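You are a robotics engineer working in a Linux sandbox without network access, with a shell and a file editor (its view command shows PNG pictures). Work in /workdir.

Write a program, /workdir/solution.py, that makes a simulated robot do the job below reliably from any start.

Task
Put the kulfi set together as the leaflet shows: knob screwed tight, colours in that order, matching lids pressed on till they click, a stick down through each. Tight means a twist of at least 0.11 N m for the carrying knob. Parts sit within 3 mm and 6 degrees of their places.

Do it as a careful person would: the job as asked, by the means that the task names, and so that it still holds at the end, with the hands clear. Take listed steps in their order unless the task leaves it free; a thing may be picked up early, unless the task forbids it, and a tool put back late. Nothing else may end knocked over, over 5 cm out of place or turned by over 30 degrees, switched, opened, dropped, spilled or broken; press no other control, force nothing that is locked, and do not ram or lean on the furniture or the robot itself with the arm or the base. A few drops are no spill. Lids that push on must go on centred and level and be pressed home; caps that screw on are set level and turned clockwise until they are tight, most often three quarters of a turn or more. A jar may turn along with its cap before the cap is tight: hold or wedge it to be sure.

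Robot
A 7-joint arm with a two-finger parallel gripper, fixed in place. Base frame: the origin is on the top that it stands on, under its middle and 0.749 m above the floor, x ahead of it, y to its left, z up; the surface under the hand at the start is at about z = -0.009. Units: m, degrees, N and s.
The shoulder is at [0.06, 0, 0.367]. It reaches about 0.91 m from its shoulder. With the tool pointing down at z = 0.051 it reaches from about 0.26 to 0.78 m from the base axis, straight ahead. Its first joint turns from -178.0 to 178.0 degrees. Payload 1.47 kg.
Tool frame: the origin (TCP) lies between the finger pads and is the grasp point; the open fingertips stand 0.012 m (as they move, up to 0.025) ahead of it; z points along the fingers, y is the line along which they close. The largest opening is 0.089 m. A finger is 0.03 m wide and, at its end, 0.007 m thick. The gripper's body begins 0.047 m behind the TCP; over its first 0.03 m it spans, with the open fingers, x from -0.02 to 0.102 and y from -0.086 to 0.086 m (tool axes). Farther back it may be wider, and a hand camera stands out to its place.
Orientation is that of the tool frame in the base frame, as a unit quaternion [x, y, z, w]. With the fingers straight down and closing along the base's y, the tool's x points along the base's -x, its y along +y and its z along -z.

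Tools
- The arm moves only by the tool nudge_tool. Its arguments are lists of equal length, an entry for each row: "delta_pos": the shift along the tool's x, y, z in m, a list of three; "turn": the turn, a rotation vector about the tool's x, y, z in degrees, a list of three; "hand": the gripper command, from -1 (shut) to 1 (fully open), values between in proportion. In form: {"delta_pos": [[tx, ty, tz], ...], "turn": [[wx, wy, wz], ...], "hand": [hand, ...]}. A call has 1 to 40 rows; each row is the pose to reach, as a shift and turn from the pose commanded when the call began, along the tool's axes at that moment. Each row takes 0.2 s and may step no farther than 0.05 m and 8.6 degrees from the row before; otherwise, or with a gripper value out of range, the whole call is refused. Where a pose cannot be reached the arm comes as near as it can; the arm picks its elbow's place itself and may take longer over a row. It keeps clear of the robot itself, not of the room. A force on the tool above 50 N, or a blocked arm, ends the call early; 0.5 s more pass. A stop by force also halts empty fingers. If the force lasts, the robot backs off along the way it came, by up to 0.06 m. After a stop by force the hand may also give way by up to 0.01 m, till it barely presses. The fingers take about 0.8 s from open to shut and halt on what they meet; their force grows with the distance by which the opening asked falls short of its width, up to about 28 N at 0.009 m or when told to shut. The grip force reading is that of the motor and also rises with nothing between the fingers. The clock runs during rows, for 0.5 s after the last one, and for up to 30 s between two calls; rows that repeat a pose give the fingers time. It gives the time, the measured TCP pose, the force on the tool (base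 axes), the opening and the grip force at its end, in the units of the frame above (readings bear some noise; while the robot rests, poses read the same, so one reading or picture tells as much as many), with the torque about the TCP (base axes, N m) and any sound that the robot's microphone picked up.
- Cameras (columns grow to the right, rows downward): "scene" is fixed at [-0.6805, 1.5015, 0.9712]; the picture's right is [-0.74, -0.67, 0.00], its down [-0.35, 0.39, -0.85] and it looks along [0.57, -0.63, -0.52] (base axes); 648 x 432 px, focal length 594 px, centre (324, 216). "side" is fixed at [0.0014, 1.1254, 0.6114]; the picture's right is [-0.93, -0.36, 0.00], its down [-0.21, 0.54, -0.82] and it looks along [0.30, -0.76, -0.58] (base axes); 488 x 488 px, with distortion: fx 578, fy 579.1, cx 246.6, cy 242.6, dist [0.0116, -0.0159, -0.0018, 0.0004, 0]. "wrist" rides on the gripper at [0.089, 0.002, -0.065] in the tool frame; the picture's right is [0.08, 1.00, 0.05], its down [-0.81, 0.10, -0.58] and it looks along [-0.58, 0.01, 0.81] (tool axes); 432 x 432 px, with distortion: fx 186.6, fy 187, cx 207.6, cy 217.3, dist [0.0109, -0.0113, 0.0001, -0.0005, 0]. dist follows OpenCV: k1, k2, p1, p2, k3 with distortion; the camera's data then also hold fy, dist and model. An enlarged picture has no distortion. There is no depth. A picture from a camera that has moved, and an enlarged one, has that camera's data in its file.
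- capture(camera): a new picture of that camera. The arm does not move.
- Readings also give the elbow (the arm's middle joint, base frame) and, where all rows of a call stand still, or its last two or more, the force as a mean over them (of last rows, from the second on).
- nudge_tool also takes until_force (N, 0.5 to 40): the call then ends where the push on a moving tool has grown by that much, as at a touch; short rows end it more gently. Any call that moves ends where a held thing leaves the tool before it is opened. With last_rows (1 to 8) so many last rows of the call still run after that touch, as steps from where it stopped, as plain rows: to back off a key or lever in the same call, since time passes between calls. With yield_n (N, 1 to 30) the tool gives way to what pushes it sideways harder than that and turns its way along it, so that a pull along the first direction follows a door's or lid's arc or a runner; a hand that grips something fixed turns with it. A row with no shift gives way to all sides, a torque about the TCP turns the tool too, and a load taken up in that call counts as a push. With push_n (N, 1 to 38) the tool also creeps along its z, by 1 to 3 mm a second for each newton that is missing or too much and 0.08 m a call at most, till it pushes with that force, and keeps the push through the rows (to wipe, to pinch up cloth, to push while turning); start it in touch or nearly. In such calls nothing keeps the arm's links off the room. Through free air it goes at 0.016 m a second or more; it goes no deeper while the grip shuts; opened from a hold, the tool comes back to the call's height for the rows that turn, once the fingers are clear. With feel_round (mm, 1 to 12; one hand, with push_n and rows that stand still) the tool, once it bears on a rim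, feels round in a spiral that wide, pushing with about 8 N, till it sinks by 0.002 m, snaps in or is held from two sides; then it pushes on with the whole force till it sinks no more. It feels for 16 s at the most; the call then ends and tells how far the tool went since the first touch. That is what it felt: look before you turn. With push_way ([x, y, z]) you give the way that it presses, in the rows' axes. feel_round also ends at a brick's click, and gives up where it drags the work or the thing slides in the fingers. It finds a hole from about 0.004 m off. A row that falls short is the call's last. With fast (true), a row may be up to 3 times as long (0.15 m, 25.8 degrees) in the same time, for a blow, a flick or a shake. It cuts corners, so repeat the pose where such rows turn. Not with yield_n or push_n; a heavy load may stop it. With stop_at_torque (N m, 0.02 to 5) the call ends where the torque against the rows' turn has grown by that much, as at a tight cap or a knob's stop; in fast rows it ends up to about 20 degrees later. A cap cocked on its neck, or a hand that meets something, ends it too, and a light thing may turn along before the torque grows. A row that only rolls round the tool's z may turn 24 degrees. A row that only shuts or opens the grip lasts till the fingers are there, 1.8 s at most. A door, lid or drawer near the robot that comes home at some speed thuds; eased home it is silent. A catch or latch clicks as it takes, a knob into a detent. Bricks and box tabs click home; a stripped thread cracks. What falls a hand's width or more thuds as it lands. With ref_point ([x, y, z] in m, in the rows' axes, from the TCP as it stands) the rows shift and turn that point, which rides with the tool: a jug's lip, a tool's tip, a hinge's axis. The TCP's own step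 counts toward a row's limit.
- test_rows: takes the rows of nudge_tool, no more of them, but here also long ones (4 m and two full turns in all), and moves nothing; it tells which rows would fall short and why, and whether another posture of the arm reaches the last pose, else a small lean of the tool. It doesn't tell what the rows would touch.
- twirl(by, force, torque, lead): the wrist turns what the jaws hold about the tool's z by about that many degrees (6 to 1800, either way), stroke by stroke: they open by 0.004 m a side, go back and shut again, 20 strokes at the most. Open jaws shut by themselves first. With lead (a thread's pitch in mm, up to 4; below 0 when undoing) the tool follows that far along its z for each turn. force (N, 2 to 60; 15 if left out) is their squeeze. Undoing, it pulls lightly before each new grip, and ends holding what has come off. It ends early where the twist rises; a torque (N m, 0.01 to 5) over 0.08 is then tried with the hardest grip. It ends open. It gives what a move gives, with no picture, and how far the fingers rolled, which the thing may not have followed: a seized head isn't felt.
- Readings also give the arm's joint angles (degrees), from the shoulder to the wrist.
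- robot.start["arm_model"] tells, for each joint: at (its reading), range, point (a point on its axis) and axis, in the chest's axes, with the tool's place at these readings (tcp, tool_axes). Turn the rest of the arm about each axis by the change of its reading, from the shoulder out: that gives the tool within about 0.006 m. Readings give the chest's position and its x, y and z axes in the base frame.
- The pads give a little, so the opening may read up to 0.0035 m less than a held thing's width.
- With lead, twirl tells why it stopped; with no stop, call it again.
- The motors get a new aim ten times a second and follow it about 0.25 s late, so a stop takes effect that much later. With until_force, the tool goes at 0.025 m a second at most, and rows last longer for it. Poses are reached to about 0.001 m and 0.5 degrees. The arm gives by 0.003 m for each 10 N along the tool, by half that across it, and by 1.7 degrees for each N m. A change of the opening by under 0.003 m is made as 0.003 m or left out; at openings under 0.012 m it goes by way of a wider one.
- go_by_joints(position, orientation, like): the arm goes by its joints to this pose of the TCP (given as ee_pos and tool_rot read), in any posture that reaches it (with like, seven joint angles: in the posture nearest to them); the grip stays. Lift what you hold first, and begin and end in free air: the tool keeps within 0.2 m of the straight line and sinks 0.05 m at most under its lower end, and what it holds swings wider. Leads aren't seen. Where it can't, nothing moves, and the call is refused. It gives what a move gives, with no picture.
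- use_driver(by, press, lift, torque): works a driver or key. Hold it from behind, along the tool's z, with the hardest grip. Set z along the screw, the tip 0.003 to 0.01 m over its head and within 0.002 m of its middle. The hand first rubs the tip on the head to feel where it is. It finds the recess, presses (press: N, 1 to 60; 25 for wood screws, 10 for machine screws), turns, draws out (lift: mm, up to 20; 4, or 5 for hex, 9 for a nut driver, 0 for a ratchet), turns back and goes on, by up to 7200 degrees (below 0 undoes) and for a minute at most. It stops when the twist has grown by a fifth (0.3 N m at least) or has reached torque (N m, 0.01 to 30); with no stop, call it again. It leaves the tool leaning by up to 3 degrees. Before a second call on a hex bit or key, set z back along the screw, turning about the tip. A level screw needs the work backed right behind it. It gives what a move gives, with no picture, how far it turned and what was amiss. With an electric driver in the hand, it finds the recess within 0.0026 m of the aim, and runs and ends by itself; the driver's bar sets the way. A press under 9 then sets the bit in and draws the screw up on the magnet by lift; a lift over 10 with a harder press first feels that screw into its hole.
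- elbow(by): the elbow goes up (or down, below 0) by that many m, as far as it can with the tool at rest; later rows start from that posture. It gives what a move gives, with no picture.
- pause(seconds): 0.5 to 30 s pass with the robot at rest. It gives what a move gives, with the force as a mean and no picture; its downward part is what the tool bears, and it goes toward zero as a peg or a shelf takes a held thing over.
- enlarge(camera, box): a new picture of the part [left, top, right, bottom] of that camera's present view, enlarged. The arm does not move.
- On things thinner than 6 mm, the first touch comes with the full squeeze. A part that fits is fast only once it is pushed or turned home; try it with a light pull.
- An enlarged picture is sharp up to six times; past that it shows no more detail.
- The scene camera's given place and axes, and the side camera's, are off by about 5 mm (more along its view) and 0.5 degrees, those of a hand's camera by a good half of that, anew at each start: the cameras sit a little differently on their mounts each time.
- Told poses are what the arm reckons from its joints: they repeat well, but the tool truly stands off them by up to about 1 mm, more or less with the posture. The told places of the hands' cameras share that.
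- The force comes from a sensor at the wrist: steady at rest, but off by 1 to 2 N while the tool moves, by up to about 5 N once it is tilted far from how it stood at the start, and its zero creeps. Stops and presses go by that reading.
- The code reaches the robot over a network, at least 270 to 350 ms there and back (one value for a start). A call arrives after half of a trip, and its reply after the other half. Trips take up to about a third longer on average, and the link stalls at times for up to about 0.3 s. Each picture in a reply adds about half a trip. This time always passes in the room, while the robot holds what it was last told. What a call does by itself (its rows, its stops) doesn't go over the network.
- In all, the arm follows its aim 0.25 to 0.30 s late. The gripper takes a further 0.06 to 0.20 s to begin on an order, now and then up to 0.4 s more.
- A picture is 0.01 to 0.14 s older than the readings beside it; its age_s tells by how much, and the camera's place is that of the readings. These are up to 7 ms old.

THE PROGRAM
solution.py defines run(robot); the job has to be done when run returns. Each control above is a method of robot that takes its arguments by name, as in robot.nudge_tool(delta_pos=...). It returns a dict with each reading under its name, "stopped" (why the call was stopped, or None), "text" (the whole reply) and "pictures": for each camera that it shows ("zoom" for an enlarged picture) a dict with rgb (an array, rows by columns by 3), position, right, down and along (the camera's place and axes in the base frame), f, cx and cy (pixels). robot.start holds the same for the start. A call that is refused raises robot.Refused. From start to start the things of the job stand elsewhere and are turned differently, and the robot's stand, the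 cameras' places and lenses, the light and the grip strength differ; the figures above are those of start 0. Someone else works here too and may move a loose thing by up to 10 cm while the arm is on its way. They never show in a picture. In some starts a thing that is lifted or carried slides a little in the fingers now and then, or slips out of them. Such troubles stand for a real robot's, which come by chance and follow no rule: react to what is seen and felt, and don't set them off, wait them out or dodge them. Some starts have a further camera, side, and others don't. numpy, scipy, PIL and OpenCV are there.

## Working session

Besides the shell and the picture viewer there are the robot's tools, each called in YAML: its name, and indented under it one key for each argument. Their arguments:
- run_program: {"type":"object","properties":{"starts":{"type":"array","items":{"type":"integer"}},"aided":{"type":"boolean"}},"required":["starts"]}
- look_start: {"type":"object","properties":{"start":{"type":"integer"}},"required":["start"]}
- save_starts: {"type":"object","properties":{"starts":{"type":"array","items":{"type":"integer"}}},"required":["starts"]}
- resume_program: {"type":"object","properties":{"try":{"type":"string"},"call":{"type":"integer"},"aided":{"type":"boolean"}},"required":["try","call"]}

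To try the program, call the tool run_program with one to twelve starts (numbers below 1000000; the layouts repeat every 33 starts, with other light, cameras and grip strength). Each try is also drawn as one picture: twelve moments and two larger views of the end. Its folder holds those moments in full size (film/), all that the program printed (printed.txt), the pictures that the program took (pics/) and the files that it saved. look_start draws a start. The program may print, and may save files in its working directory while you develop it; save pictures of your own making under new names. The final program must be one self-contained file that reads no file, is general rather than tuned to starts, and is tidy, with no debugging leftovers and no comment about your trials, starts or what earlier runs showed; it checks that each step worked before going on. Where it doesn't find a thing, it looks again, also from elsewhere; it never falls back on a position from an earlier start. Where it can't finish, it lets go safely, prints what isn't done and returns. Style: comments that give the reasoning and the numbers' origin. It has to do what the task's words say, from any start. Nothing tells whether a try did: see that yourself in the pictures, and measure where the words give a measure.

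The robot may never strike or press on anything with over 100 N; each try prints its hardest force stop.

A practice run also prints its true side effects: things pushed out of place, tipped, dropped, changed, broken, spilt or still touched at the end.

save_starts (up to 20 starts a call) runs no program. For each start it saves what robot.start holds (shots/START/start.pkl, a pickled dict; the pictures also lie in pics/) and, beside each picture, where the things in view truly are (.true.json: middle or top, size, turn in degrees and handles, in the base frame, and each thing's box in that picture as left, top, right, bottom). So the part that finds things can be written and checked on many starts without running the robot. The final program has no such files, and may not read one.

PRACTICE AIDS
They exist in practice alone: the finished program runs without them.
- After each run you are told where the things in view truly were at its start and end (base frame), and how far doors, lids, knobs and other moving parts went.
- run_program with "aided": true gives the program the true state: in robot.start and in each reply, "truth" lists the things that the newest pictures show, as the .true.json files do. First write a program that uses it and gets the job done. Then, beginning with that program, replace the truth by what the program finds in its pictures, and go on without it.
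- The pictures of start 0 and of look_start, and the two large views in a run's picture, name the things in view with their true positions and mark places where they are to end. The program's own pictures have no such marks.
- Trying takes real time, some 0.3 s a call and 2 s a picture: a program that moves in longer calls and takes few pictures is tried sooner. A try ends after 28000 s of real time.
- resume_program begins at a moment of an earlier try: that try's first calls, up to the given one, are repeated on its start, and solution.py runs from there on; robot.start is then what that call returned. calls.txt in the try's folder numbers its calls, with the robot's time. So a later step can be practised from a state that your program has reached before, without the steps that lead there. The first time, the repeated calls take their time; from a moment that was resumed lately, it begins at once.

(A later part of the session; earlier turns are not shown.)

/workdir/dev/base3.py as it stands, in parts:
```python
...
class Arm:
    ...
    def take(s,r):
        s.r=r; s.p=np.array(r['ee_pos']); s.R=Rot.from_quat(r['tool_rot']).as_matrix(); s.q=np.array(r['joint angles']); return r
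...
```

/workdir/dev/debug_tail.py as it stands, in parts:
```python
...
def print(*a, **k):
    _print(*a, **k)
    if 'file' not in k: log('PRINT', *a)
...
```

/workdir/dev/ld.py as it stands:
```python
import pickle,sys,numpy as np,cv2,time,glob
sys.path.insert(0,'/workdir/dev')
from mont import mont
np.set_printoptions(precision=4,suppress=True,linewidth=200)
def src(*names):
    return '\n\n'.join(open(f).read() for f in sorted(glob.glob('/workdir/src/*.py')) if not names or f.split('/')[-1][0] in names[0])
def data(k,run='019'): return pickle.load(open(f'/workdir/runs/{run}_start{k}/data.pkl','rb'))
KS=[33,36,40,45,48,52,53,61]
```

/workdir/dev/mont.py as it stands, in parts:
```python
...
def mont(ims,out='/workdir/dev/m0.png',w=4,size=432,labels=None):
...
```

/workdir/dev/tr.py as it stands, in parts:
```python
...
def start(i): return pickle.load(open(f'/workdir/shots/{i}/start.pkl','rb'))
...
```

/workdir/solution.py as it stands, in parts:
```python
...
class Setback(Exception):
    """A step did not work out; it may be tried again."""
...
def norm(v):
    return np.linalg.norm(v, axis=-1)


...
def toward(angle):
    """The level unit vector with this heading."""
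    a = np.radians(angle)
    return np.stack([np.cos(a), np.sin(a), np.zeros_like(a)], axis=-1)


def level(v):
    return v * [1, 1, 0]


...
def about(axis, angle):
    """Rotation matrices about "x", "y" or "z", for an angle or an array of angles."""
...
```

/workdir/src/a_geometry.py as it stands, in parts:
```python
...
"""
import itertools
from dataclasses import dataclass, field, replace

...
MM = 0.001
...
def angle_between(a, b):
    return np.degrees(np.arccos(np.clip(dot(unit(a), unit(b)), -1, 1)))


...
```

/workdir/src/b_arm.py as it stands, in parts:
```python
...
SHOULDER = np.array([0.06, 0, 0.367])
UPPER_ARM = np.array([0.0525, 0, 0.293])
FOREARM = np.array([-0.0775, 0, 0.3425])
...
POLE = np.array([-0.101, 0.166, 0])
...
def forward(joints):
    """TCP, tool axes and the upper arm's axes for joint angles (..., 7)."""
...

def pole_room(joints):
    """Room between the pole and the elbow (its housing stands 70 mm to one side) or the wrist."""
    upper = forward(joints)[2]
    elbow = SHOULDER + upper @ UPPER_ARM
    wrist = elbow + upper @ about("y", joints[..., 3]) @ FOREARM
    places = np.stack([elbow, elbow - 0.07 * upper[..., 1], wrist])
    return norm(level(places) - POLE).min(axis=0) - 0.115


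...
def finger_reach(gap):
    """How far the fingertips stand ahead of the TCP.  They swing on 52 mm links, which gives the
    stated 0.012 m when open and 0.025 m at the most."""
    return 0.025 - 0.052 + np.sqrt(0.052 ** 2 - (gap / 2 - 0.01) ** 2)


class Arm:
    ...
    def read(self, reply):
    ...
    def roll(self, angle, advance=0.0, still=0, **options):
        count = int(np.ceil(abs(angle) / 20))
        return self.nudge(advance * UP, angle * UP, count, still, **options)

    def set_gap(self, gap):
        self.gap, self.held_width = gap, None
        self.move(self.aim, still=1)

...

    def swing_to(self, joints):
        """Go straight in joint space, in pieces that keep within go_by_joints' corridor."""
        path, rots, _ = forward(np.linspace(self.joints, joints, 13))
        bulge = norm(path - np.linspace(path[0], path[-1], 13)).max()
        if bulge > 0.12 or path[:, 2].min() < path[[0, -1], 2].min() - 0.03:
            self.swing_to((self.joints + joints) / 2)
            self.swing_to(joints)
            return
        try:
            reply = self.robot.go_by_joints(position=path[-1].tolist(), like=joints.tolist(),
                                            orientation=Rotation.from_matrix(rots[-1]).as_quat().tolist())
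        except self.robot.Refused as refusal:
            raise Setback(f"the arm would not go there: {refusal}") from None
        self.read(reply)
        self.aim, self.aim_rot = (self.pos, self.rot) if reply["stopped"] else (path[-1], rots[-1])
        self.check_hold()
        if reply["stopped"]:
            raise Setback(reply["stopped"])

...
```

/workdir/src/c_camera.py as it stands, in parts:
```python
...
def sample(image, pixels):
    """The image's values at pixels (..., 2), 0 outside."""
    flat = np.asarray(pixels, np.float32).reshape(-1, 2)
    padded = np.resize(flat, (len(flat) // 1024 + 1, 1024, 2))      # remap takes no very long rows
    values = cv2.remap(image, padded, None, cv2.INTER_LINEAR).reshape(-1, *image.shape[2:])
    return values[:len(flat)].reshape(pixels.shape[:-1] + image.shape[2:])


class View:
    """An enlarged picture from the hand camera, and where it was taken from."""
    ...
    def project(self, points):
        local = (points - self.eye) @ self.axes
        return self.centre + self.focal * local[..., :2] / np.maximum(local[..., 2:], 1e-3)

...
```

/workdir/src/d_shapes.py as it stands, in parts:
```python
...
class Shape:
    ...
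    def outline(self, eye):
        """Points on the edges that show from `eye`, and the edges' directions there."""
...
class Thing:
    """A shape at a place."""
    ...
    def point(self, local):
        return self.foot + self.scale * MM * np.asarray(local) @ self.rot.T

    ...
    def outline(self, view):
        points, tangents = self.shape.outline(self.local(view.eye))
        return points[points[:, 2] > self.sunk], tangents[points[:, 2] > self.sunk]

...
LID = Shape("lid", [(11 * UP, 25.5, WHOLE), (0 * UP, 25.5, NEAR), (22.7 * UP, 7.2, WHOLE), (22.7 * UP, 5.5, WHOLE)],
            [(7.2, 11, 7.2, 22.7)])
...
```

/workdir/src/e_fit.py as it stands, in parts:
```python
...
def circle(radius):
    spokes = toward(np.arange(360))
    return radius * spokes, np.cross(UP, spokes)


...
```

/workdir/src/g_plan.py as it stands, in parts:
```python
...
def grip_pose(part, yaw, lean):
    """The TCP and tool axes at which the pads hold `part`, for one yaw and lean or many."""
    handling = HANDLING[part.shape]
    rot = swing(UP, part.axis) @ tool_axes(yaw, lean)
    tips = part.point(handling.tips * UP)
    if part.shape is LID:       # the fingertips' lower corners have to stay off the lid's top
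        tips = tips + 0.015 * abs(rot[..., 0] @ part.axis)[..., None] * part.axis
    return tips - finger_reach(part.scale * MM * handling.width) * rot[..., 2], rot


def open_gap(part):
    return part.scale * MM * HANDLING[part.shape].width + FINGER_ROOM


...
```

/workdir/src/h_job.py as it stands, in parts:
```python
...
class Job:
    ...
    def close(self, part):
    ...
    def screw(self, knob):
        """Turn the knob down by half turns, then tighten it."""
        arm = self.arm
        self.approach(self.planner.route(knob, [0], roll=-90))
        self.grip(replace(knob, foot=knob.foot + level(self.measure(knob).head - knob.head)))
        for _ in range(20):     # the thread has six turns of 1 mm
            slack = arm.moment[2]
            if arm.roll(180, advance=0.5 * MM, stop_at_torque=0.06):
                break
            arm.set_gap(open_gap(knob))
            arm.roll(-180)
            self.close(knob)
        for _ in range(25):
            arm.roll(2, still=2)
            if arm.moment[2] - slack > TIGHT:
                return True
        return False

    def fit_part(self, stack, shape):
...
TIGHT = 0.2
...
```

```bash
cd /workdir && sed -n '150,184p' runs/020_start85/log.txt | cut -c1-700; cat dev/v3.py; ls runs/020_start85/film; ls runs/020_start85/pics | tail -8
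```

```text
[421 796s] heard snap
[422 797s] press True F [0.1 0.3 5.1] max [-2.4 -2.7 15. ]
[425 802s]   #39 measure green lid [297.1 229.9  94.8] tilt 0.3 m 0.63 d(tool) [0.1 0.5 0.8] turn [ 0.3  0.1 -0. ]
[425 802s] persist> ======== yellow lid r 0.302 real 813
[427 806s] approach> grip [189.9 -23.3  43.5] yaw 0 lean -30 q [-10. -29.  -0. 156.  -0.  83.   0.]
[430 812s] approach at [ -9.  -1.  -1. 164.  -0.  47.   0.]
[431 812s]   #40 recheck yellow lid [178.3 -21.8   4.4] tilt 0.0 m 0.73 d(tool) [-0.5  0.6 -2.5] turn [0. 0. 0.]
[431 812s] recheck yellow lid [178.3 -21.8   4.4] tilt 0.0 m 0.73
[435 821s] PRINT lid: the fingers missed the lid
[438 828s] approach> grip [190.6 -23.9  45.9] yaw 0 lean -30 q [-10. -29.  -0. 156.  -0.  83.   0.]
[441 832s] approach at [ -9.  -1.  -2. 163.  -0.  48.  -0.]
[442 832s]   #41 recheck yellow lid [177.  -21.    4.2] tilt 0.0 m 0.71 d(tool) [-1.2 -0.5  0.9] turn [0. 0. 0.]
[442 832s] recheck yellow lid [177.  -21.    4.2] tilt 0.0 m 0.71
[446 842s] PRINT lid: the fingers missed the lid
[449 849s] approach> grip [189.3 -23.2  45.8] yaw 0 lean -30 q [-10. -29.  -0. 156.  -0.  83.   0.]
[452 853s] approach at [ -8.  -1.  -2. 164.   0.  48.  -0.]
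[453 853s]   #42 recheck yellow lid [174.5 -20.4   4.1] tilt 0.0 m 0.73 d(tool) [-2.1 -0.2  1.3] turn [0. 0. 0.]
[453 853s] recheck yellow lid [174.5 -20.4   4.1] tilt 0.0 m 0.73
[457 863s] PRINT lid: the fingers missed the lid
[460 869s] approach> grip [186.8 -22.5  45.7] yaw 0 lean -30 q [-10. -30.  -0. 156.  -0.  83.   0.]
[463 874s] approach at [ -9.  -2.  -1. 164.  -0.  47.   0.]
[464 874s]   #43 recheck yellow lid [171.1 -19.    4.1] tilt 0.0 m 0.72 d(tool) [-3.2 -0.8  1.8] turn [0. 0. 0.]
[464 874s] recheck yellow lid [171.1 -19.    4.1] tilt 0.0 m 0.72
[467 880s] TEXT nudge_tool t: 880.4 | ee_pos: [0.184, -0.0218, 0.0476] | tool_rot: [0.963, -0.084, -0.256, -0.023] | force: [0.0, -2.3, 2.9] | mean force: [-0.07, -0.76, 1.55] | moment: [0.11, 0.04, -0.08] | finger_gap: 0.0 | gripper_force: 21.9 | joint angles: [-9.3, 11.7, -0.5, 169.2, 0.4, 28.9, -0.3] | elbow: [0.1689, -0.0181, 0.6432] | joints allow a turn about the tool's z of: [150.0, -150.0] | chest position: [-0.0, -0.0001, 0.367] | chest axes: [[1.0, 0.0, 0.0], [0.0, 1.0, 0.0], [0.0, 0.0, 1.0]] | stops so far: 1, the hardest at 50 N | stopped in row 1: the force on the tool passed its limit at 50 N (the readings are from after the stop); t
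[467 880s] PRINT lid: stopped in row 1: the force on the tool passed its limit at 50 N (the readings are from after the stop); the commanded pose is now the measured one
[468 882s] TEXT nudge_tool t: 882.4 | ee_pos: [0.1949, -0.0238, 0.0666] | tool_rot: [0.963, -0.084, -0.256, -0.023] | force: [-0.1, -1.0, -0.1] | moment: [0.13, 0.01, -0.1] | finger_gap: 0.004 | gripper_force: 0.0 | joint angles: [-9.2, 6.3, -0.6, 168.3, 0.2, 35.2, -0.2] | elbow: [0.1429, -0.014, 0.6522] | joints allow a turn about the tool's z of: [180.0, -180.0] | chest position: [-0.0, -0.0001, 0.367] | chest axes: [[1.0, 0.0, 0.0], [0.0, 1.0, 0.0], [0.0, 0.0, 1.0]] | stops so far: 1, the hardest at 50 N | stopped in row 3: the held thing left the tool; the commanded pose is now the measured one
[468 882s] PRINT lid: stopped in row 3: the held thing left the tool; the commanded pose is now the measured one
[471 889s] approach> grip [183.3 -21.2  45.7] yaw -0 lean -30 q [-10. -31.   0. 157.   0.  84.   0.]
[474 894s] approach at [ -9.  -2.  -1. 165.   0.  47.   0.]
[475 894s]   #44 recheck yellow lid [168.2 -17.7   4.2] tilt 0.0 m 0.73 d(tool) [-2.7 -0.8  1.5] turn [0. 0. 0.]
[475 894s] recheck yellow lid [168.2 -17.7   4.2] tilt 0.0 m 0.73
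[478 900s] TEXT nudge_tool t: 900.5 | ee_pos: [0.1818, -0.0199, 0.0479] | tool_rot: [0.962, -0.084, -0.258, -0.023] | force: [-0.3, -1.1, 0.9] | mean force: [0.13, -0.48, 2.15] | moment: [0.14, 0.05, -0.09] | finger_gap: 0.0036 | gripper_force: 0.1 | joint angles: [-8.6, 11.6, -0.7, 169.5, 1.0, 28.9, -0.5] | elbow: [0.1688, -0.0169, 0.643] | joints allow a turn about the tool's z of: [150.0, -150.0] | chest position: [-0.0, -0.0001, 0.367] | chest axes: [[1.0, 0.0, 0.0], [0.0, 1.0, 0.0], [0.0, 0.0, 1.0]] | stops so far: 2, the hardest at 50 N | stopped in row 1: the force on the tool passed its limit at 50 N (the readings are from after the stop);
[478 900s] PRINT lid: stopped in row 1: the force on the tool passed its limit at 50 N (the readings are from after the stop); the commanded pose is now the measured one
[478 900s] PRINT ~~~~~^^^^^^
  File "solution.py", line 1217, in close
from ld import *
exec(src('abcde'))
CAL=pickle.load(open('cal.pkl','rb'))
def draw(v,things,z=2):
    im=cv2.resize(v.rgb[...,::-1],None,fx=z,fy=z)
    for t in things:
        P,_=t.shape.outline(t.local(v.eye))
        for u in v.project(t.point(P)): 
            if abs(u).max()<1e4: cv2.circle(im,tuple(np.round((u+.5)*z-.5).astype(int)),1,(255,0,0),-1)
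    return im
if __name__=='__main__':
  ims=[]
  def block(L,Wd,H,a,b,r):
    c=[(-L,-Wd,H),(L,-Wd,H),(L,Wd,H),(-L,Wd,H)]
    return Shape(rims=[(np.array([x,y,H]),r,NEAR) for x in (-a,0,a) for y in (-b,b)],lines=[(c[i],c[i-1]) for i in range(4)])
  for k in KS:
    D=data(k); W=[View(p,CAL[k][3]) for t,p in D['views'] if t=='block']; s=CAL[k][1]
    C=np.array([x['centre'] for x in D['truth'] if 'stick' in x['name']]); c=C.mean(0); c[2]=CAL[k][0][2]+.004
    W+=sorted([View(p,CAL[k][3]) for t,p in D['views'] if t=='sweep'],key=lambda v:norm(v.project(c)-216))[:2]
    q=np.array([65,32,40,45,16.5,3.7]); t=Thing(block(*q),c,s,about('z',heading(C[4]+C[5]-C[0]-C[1])))
    t=fit(t,W,(.003,.003,.01),(0,0,3)); q[2]+=(t.foot[2]-c[2])*1000/s; t.foot[2]=c[2]
    for it in range(4):
        for j in range(6):
            ds=np.linspace(-1,1,13)*[4,2,1,.5][it]*(1 if j<3 else .3)
            q[j]+=ds[np.argmax([sum(match(replace(t,shape=block(*(q+d*np.eye(6)[j]))),v) for v in W) for d in ds])]
        t=fit(replace(t,shape=block(*q)),W,(.003,.003,.01),(0,0,3),reach=.004); q[2]+=(t.foot[2]-c[2])*1000/s; t.foot[2]=c[2]; t.shape=block(*q)
    print(k,round(s,3),q.round(1),(q*s).round(1),round(t.match,2),[x['foot_top_z'] for x in D['truth'] if 'stick' in x['name']][0],c[2].round(4)); ims.append(draw(W[0],[t]))
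  mont(ims,w=4,size=480)
00_0s.png
01_31s.png
02_56s.png
03_111s.png
04_157s.png
05_221s.png
06_275s.png
07_383s.png
08_530s.png
09_695s.png
10_772s.png
11_901s.png
494_zoom.json
494_zoom.png
505_zoom.json
505_zoom.png
517_zoom.json
517_zoom.png
528_zoom.json
528_zoom.png
```

```bash
cd /workdir && cat dev/mont.py; cat > dev/rv.py <<'P'
"""rv.py run ids... : overlays of recorded fits"""
from ld import *
exec(src())
SH={s.name:s for s in list(globals().values()) if isinstance(s,Shape)}
def th(d): return Thing(**dict(d,shape=SH[d['shape']]))
def vw(p): return View(p,p['mount'])
def rec(run): return pickle.load(open(glob.glob(f'/workdir/runs/{run}/rec.pkl')[0],'rb'))
def draw(v,things,z=2,col=(255,0,0)):
    im=cv2.resize(v.rgb[...,::-1],None,fx=z,fy=z)
    for t in things:
        P,_=t.outline(v)
        for u in v.project(t.point(P)):
            if abs(u).max()<1e4: cv2.circle(im,tuple(np.round((u+.5)*z-.5).astype(int)),1,col,-1)
    return im
if __name__=='__main__':
    R=rec(sys.argv[1]); ims=[]
    for k in sys.argv[2:]:
        r=R[int(k)]; ims.append(draw(vw(r['view']),[th(r['seen'])]))
    mont(ims,w=min(len(ims),3),size=600)
P
cd dev && python3 rv.py 020_start85 40 43 44 2 4 7
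```

```text
import cv2,numpy as np,sys,glob,pickle
def mont(ims,out='/workdir/dev/m0.png',w=4,size=432,labels=None):
    T=[]
    for k,i in enumerate(ims):
        f=size/max(i.shape[:2]); j=cv2.resize(i,None,fx=f,fy=f,interpolation=cv2.INTER_AREA if f<1 else cv2.INTER_LINEAR)[:size,:size]
        if j.ndim==2: j=np.dstack([j]*3)
        t=np.zeros((size,size,3),np.uint8); t[:j.shape[0],:j.shape[1]]=j
        if labels: cv2.putText(t,str(labels[k]),(3,14),0,.5,(0,0,0),3);cv2.putText(t,str(labels[k]),(3,14),0,.5,(255,255,255),1)
        T.append(t)
    while len(T)%w: T.append(np.zeros_like(T[0]))
    cv2.imwrite(out,np.vstack([np.hstack(T[r:r+w]) for r in range(0,len(T),w)]))
if __name__=='__main__':
    fs=sys.argv[3:]; mont([cv2.imread(f) for f in fs],w=int(sys.argv[1]),size=int(sys.argv[2]),labels=[f.split('/')[-1] for f in fs])
```

View /workdir/dev/m0.png

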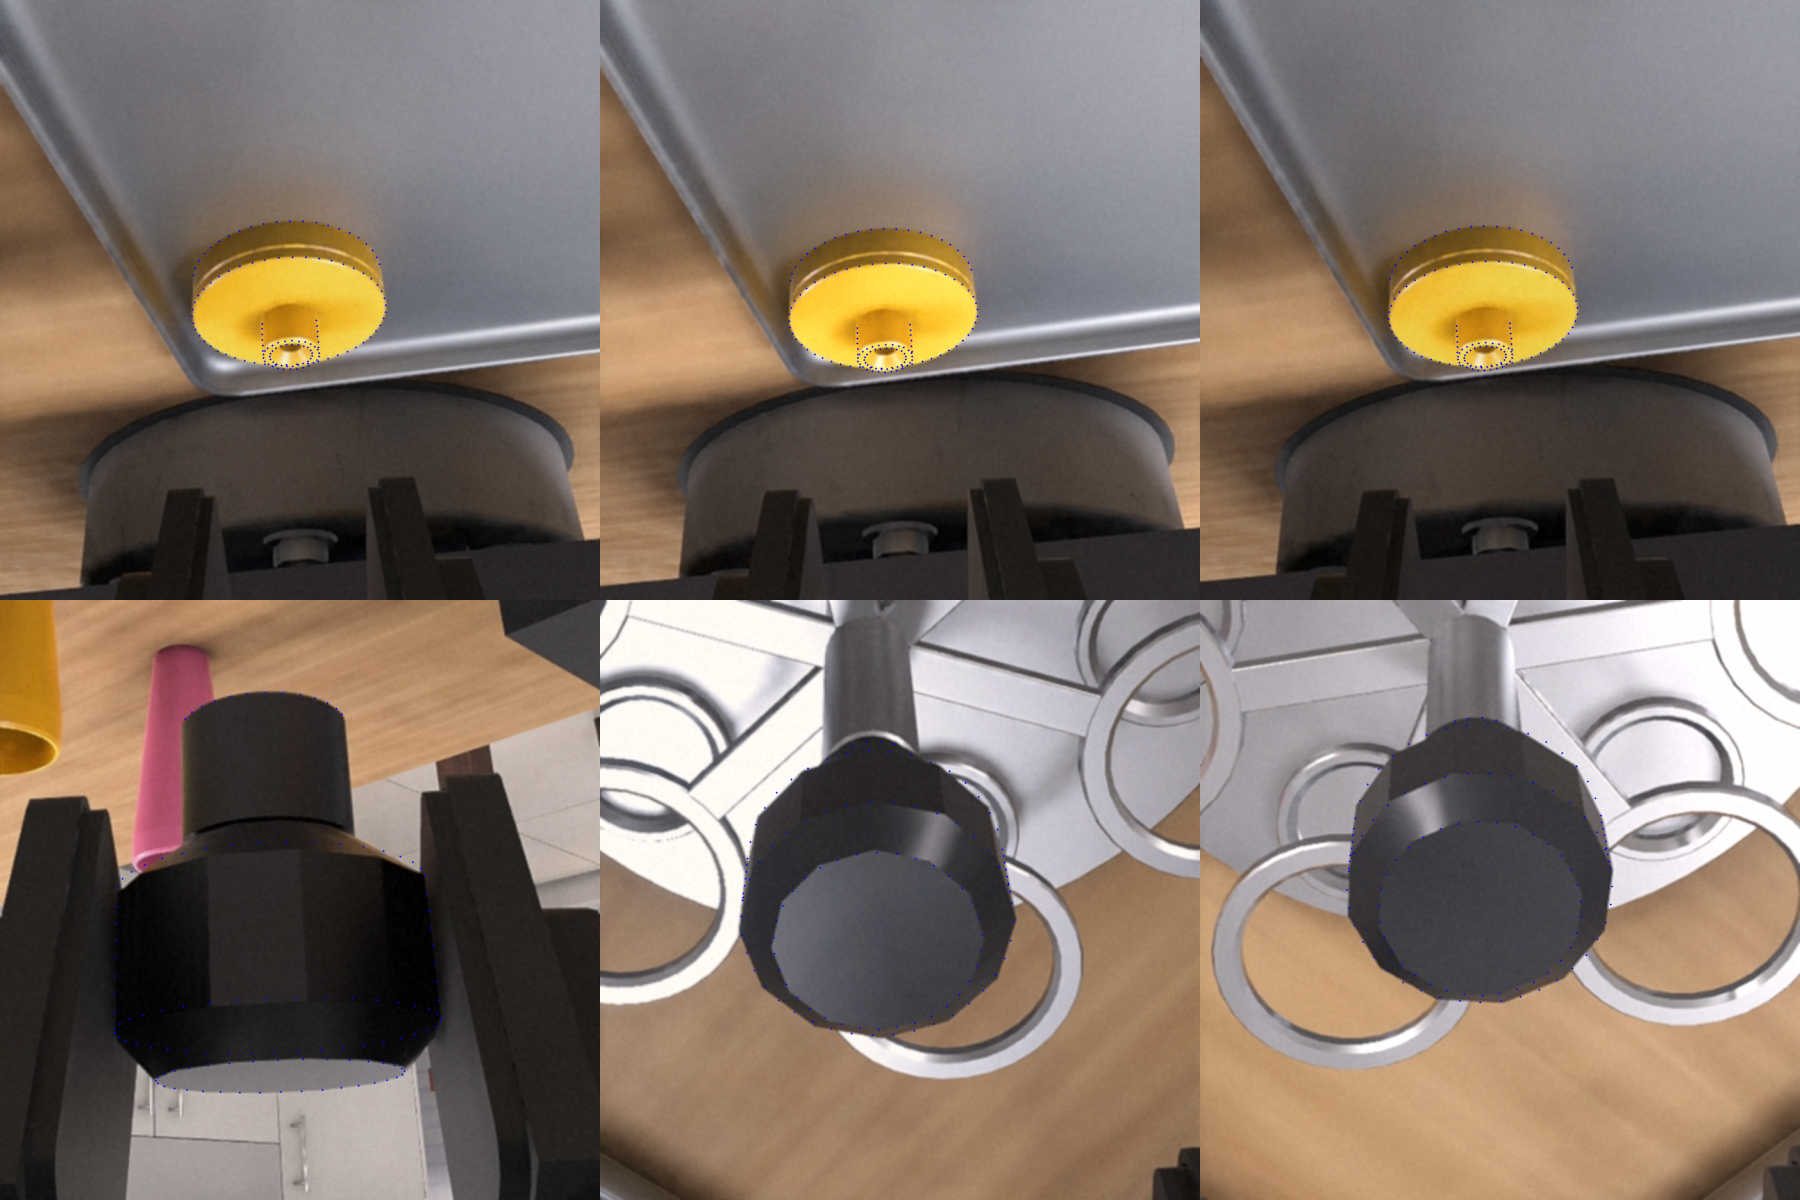

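```bash
cd /workdir/dev && cat > t2.py <<'P'
from rv import *
R=rec('020_start85')
ims=[]
for k in (40,2,8):
    r=R[k]; v=vw(r['view'])
    for sgn in (1,-1):
        xs=np.arange(-20,20,0.1); zs=np.arange(-10,30,0.1)
        X,Z=np.meshgrid(xs,zs); P=np.stack([X*MM,0*X+sgn*r['gap']/2,Z*MM],-1)@r['rot'].T+r['pos']
        im=sample(v.rgb,v.project(P))[...,::-1].astype(np.float32); im=(255*(im/255)**0.5).astype(np.uint8).copy()
        for x in (-15,-10,0,10,15): cv2.line(im,(int((x+20)*10),385),(int((x+20)*10),400),(0,0,255))
        z=finger_reach(r['gap'])*1000; cv2.line(im,(0,int((z+10)*10)),(30,int((z+10)*10)),(0,0,255)); cv2.line(im,(370,int((z+10)*10)),(400,int((z+10)*10)),(0,0,255))
        ims.append(im)
mont(ims,w=4,size=400)
P
python3 t2.py
```

```text
(no output)
```

View /workdir/dev/m0.png

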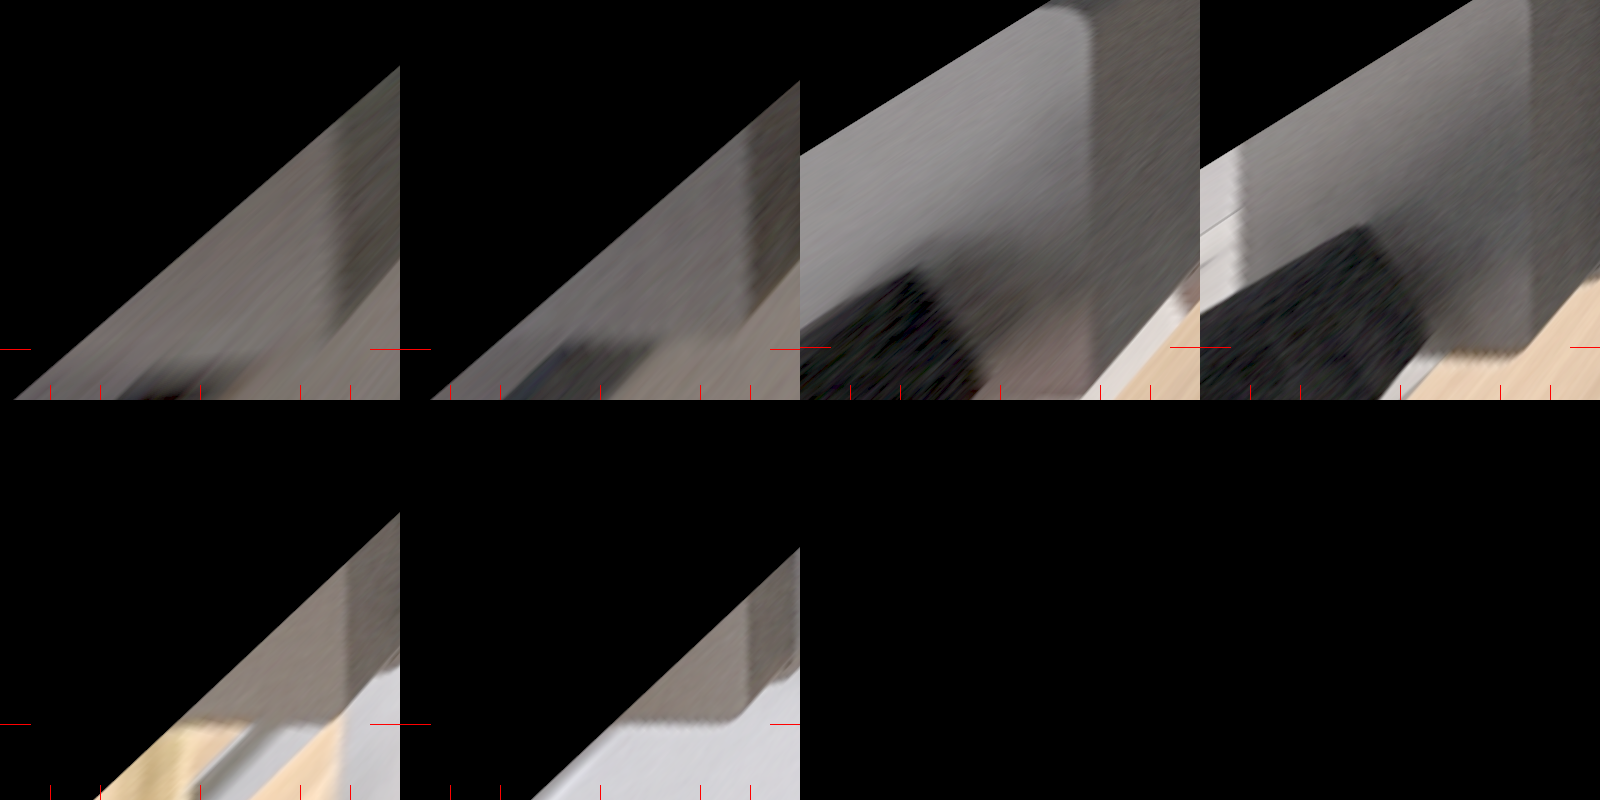

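```bash
cd /workdir/dev && python3 - <<'P'
import json,glob,numpy as np
np.set_printoptions(precision=1,suppress=True,linewidth=200)
for k in (0,1,2,3,4,5,19,20):
    T={}
    for f in glob.glob(f'../shots/{k}/pics/*.true.json'):
        J=json.load(open(f)); J=J if isinstance(J,list) else J.get('things',J)
        for t in J: T.setdefault(t['name'].split()[-1],t)
    if k==0:
        for t in T.values(): print(t)
    print(k,{n:(np.array(t['size'])*1000).round(1).tolist()[1:] for n,t in T.items() if 'size' in t})
P
python3 rv.py 020_start85 9 11 36 37 38 39; grep -n "#36\|#37\|#38" ../runs/020_start85/log.txt | cut -c1-200
```

```text
{'name': 'kulfi stand', 'centre': [0.291, 0.36, 0.053], 'size': [0.18, 0.18, 0.124], 'yaw': -104.0, 'tilt': 0, 'foot_top_z': [-0.009, 0.115], 'box': [124, 221, 186, 282]}
{'name': 'yellow kulfi mould', 'centre': [0.271, 0.562, 0.044], 'size': [0.044, 0.044, 0.098], 'yaw': -42.0, 'tilt': 0, 'foot_top_z': [-0.005, 0.093], 'box': [216, 250, 234, 281]}
{'name': 'bamboo stick', 'centre': [0.399, 0.609, 0.074], 'size': [0.005, 0.005, 0.15], 'yaw': -94.0, 'tilt': 2, 'foot_top_z': [-0.001, 0.149], 'box': [233, 284, 237, 325]}
{'name': 'carrying knob', 'centre': [0.351, 0.184, 0.013], 'size': [0.032, 0.032, 0.036], 'yaw': 124.0, 'tilt': 0, 'foot_top_z': [-0.005, 0.031]}
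{'name': 'yellow mould lid', 'centre': [0.383, 0.037, 0.006], 'size': [0.051, 0.051, 0.023], 'yaw': -131.0, 'tilt': 0, 'foot_top_z': [-0.005, 0.018], 'box': [48, 251, 66, 264]}
0 {'stand': [180.0, 124.0], 'mould': [44.0, 98.0], 'stick': [5.0, 150.0], 'knob': [32.0, 36.0], 'lid': [51.0, 23.0]}
1 {'stand': [180.0, 124.0], 'mould': [44.0, 98.0], 'stick': [5.0, 150.0], 'knob': [32.0, 36.0], 'lid': [51.0, 23.0]}
2 {'stand': [177.0, 122.0], 'mould': [43.0, 97.0], 'stick': [5.0, 148.0], 'knob': [32.0, 35.0], 'lid': [50.0, 23.0]}
3 {'stand': [176.0, 122.0], 'mould': [43.0, 96.0], 'stick': [5.0, 147.0], 'knob': [31.0, 35.0], 'lid': [50.0, 23.0]}
4 {'stand': [193.0, 133.0], 'mould': [47.0, 105.0], 'stick': [5.0, 161.0], 'knob': [34.0, 39.0], 'lid': [55.0, 25.0]}
5 {'stand': [171.0, 118.0], 'mould': [42.0, 93.0], 'stick': [5.0, 142.0], 'knob': [30.0, 34.0], 'lid': [48.0, 22.0]}
19 {'stand': [174.0, 120.0], 'mould': [42.0, 95.0], 'stick': [5.0, 145.0], 'knob': [31.0, 35.0], 'lid': [49.0, 22.0]}
20 {'stand': [194.0, 134.0], 'mould': [47.0, 106.0], 'stick': [5.0, 162.0], 'knob': [35.0, 39.0], 'lid': [55.0, 25.0]}
141:[403 763s]   #36 recheck green lid [ 264.6 -103.3    3.5] tilt 0.0 m 0.82 d(tool) [-0.5 -0.  -2. ] turn [0. 0. 0.]
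146:[412 780s]   #37 measure_held green lid [297.6 230.1 167. ] tilt 0.6 m 0.66 d(tool) [ 0.2 -0.4  0.2] turn [-0.   0.7  0. ]
147:[413 780s]   #38 measure green mould [297.3 230.5   7.9] tilt 0.2 m 0.92 d(tool) [0.3 0.  0. ] turn [ 0.   0.2 -0. ]
```

View /workdir/dev/m0.png

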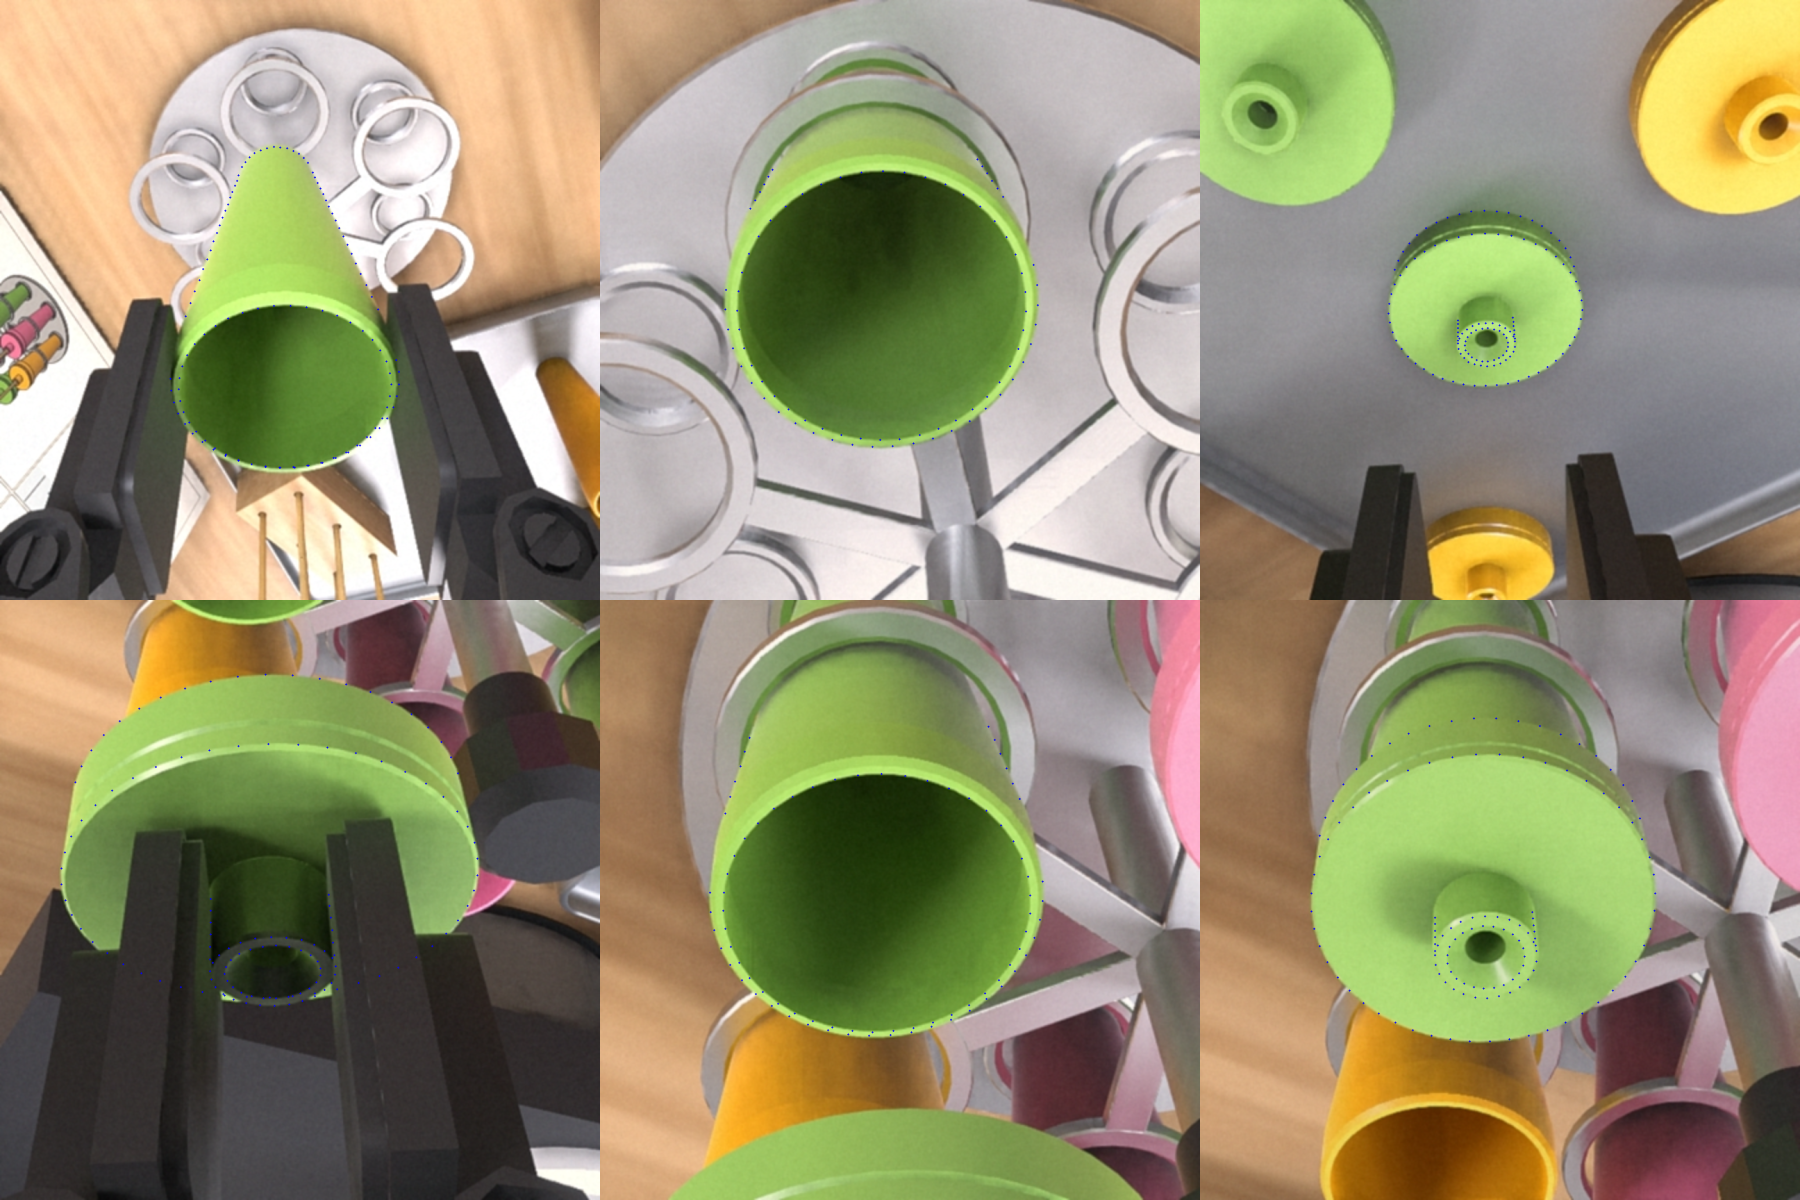

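```bash
cd /workdir && cat > dev/ed.py <<'P'
import glob
def ed(prefix, old, new):
    f = glob.glob(f'/workdir/src/{prefix}_*.py')[0] if len(prefix) == 1 else prefix
    s = open(f).read(); assert s.count(old) == 1, (f, s.count(old), old[:80]); open(f, 'w').write(s.replace(old, new))
P
cd dev && python3 - <<'P'
from ed import ed
ed('b','''def pole_room(joints):
    """Room between the pole and the elbow (its housing stands 70 mm to one side) or the wrist."""
    upper = forward(joints)[2]
    elbow = SHOULDER + upper @ UPPER_ARM
    wrist = elbow + upper @ about("y", joints[..., 3]) @ FOREARM
    places = np.stack([elbow, elbow - 0.07 * upper[..., 1], wrist])
    return norm(level(places) - POLE).min(axis=0) - 0.115
''','''def arm_room(joints):
    """How far the elbow and the wrist stay from the pole, and the hand from the shoulder."""
    pos, rot, upper = forward(joints)
    elbow = SHOULDER + upper @ UPPER_ARM
    wrist = elbow + upper @ about("y", joints[..., 3]) @ FOREARM
    # The housings of the elbow and of the shoulder stand 70 and 55 mm to one side.
    pole = norm(level(np.stack([elbow, elbow - 0.07 * upper[..., 1], wrist])) - POLE).min(axis=0) - 0.115
    hand = pos - 0.08 * rot[..., 2] - SHOULDER - 0.055 * toward(joints[..., 0] + 90)
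    return np.minimum(pole, np.maximum(norm(level(hand)), hand[..., 2]) - 0.155)
''')
import re
f='/workdir/src/b_arm.py'; s=open(f).read().replace('pole_room','arm_room'); open(f,'w').write(s)
ed('b','''    def swing_to(self, joints):
        """Go straight in joint space, in pieces that keep within go_by_joints' corridor."""
        path, rots, _ = forward(np.linspace(self.joints, joints, 13))
        bulge = norm(path - np.linspace(path[0], path[-1], 13)).max()
        if bulge > 0.12 or path[:, 2].min() < path[[0, -1], 2].min() - 0.03:
            self.swing_to((self.joints + joints) / 2)
            self.swing_to(joints)
            return
        try:
            reply = self.robot.go_by_joints(position=path[-1].tolist(), like=joints.tolist(),
                                            orientation=Rotation.from_matrix(rots[-1]).as_quat().tolist())
        except self.robot.Refused as refusal:
            raise Setback(f"the arm would not go there: {refusal}") from None
        self.read(reply)
''','''    def swing_to(self, joints, halvings=4):
        """Go straight in joint space, in pieces short enough for go_by_joints to take."""
        path, rots, _ = forward(np.linspace(self.joints, joints, 13))
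        try:
            reply = self.robot.go_by_joints(position=path[-1].tolist(), like=joints.tolist(),
                                            orientation=Rotation.from_matrix(rots[-1]).as_quat().tolist())
        except self.robot.Refused as refusal:
            if not halvings:
                raise Setback(f"the arm would not go there: {refusal}") from None
            self.swing_to((self.joints + joints) / 2, halvings - 1)
            self.swing_to(joints, halvings - 1)
            return
        self.read(reply)
''')
P
git -C /workdir status >/dev/null 2>&1 || (cd /workdir && mkdir -p backup && cp -r src backup/src_020); grep -n "go_by_joints" -A3 /workdir/runs/013_start20/solution.py | head
```

```text
38:        try: r=s.take(s.robot.go_by_joints(position=list(map(float,p)),orientation=Rot.from_matrix(R).as_quat().tolist(),like=[float(az),-10,0,100,0,80,float(wrap(az-yaw))]))
39-        except s.robot.Refused as e: print('refused',e); return s.go(p,R)
40-        s.ap,s.aR=np.array(p,float),R; s.say('jump'); print(s.q)
41-    def zoom(s,X,rad,tag,cam='wrist'):
--
87:    try: a.take(a.robot.go_by_joints(position=list(map(float,p)),orientation=Rot.from_matrix(R).as_quat().tolist(),like=list(map(float,like))))
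88-    except a.robot.Refused as e: print('refused',e); return False
89-    a.ap,a.aR=np.array(p,float),R; a.say('jump'); print('   like',np.round(like),'got',a.q); return True
90-
```

```bash
cd /workdir/dev && python3 - <<'P'
from ed import ed
ed('b','''        try:
            reply = self.robot.go_by_joints(position=path[-1].tolist(), like=joints.tolist(),
                                            orientation=Rotation.from_matrix(rots[-1]).as_quat().tolist())
        except self.robot.Refused as refusal:
            if not halvings:
                raise Setback(f"the arm would not go there: {refusal}") from None
            self.swing_to((self.joints + joints) / 2, halvings - 1)
''','''        reply = None
        if norm(path - np.linspace(path[0], path[-1], 13)).max() < 0.12:
            with contextlib.suppress(self.robot.Refused):
                reply = self.robot.go_by_joints(position=path[-1].tolist(), like=joints.tolist(),
                                                orientation=Rotation.from_matrix(rots[-1]).as_quat().tolist())
        if reply is None:
            if not halvings:
                raise Setback("the arm finds no way there")
            self.swing_to((self.joints + joints) / 2, halvings - 1)
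''')
ed('a','import itertools\n','import contextlib\nimport itertools\n')
ed('g','''    if part.shape is LID:       # the fingertips' lower corners have to stay off the lid's top
        tips = tips + 0.015 * abs(rot[..., 0] @ part.axis)[..., None] * part.axis
''','''    if part.shape is LID:
        # The lower corners of leaning pads have to stay off the lid's top.  The short spout is taken
        # so near to those corners that the pads still cover it to 2.5 mm above them.
        slope = (rot[..., 0] @ part.axis)[..., None]
        inset = 0.0025 / np.maximum(abs(slope), 0.0025 / 0.015)
        tips = tips + inset * abs(slope) * part.axis + np.sign(slope) * (0.015 - inset) * rot[..., 0]
''')
ed('h','''        for _ in range(20):     # the thread has six turns of 1 mm
            slack = arm.moment[2]
            if arm.roll(180, advance=0.5 * MM, stop_at_torque=0.06):
                break
            arm.set_gap(open_gap(knob))
            arm.roll(-180)
            self.close(knob)
        for _ in range(25):
            arm.roll(2, still=2)
            if arm.moment[2] - slack > TIGHT:
                return True
        return False
''','''        start = arm.aim_rot
        for _ in range(24):     # the thread has six turns of 1 mm
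            slack = arm.moment[2]
            if arm.roll(180, advance=0.5 * MM, stop_at_torque=0.08):
                for _ in range(8):
                    arm.roll(2, still=2)
                    if arm.moment[2] - slack > TIGHT:
                        return True
            arm.set_gap(open_gap(knob))
            arm.roll(-angle_between(start[:, 0], arm.aim_rot[:, 0]))
            self.close(knob)
        return False
''')
ed('b','''        count = int(np.ceil(abs(angle) / 20))
''','''        count = int(abs(angle) / (10 if self.held_width else 20)) + 1
''')
P
cat > t3.py <<'P'
from rv import *
R=[r for k in (66,67,85,86) for r in rec(f'020_start{k}') if r['who']!='stock' and r['seen']['shape']=='knob']
print([r['who'] for r in R])
ims=[]
for r in R:
    if r['who']!='measure_held': continue
    v=vw(r['view']); t=th(r['seen']); v.rgb=(255*(v.rgb/255)**0.45).astype(np.uint8); ims.append(draw(v,[t],col=(0,0,255)))
mont(ims,w=3,size=600)
P
python3 t3.py
```

```text
['recheck', 'measure_held', 'measure_held', 'measure', 'measure', 'recheck', 'measure_held', 'measure_held', 'measure_held', 'measure', 'measure', 'recheck', 'measure_held', 'measure', 'measure', 'measure', 'measure', 'recheck', 'measure_held', 'measure', 'measure']
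```

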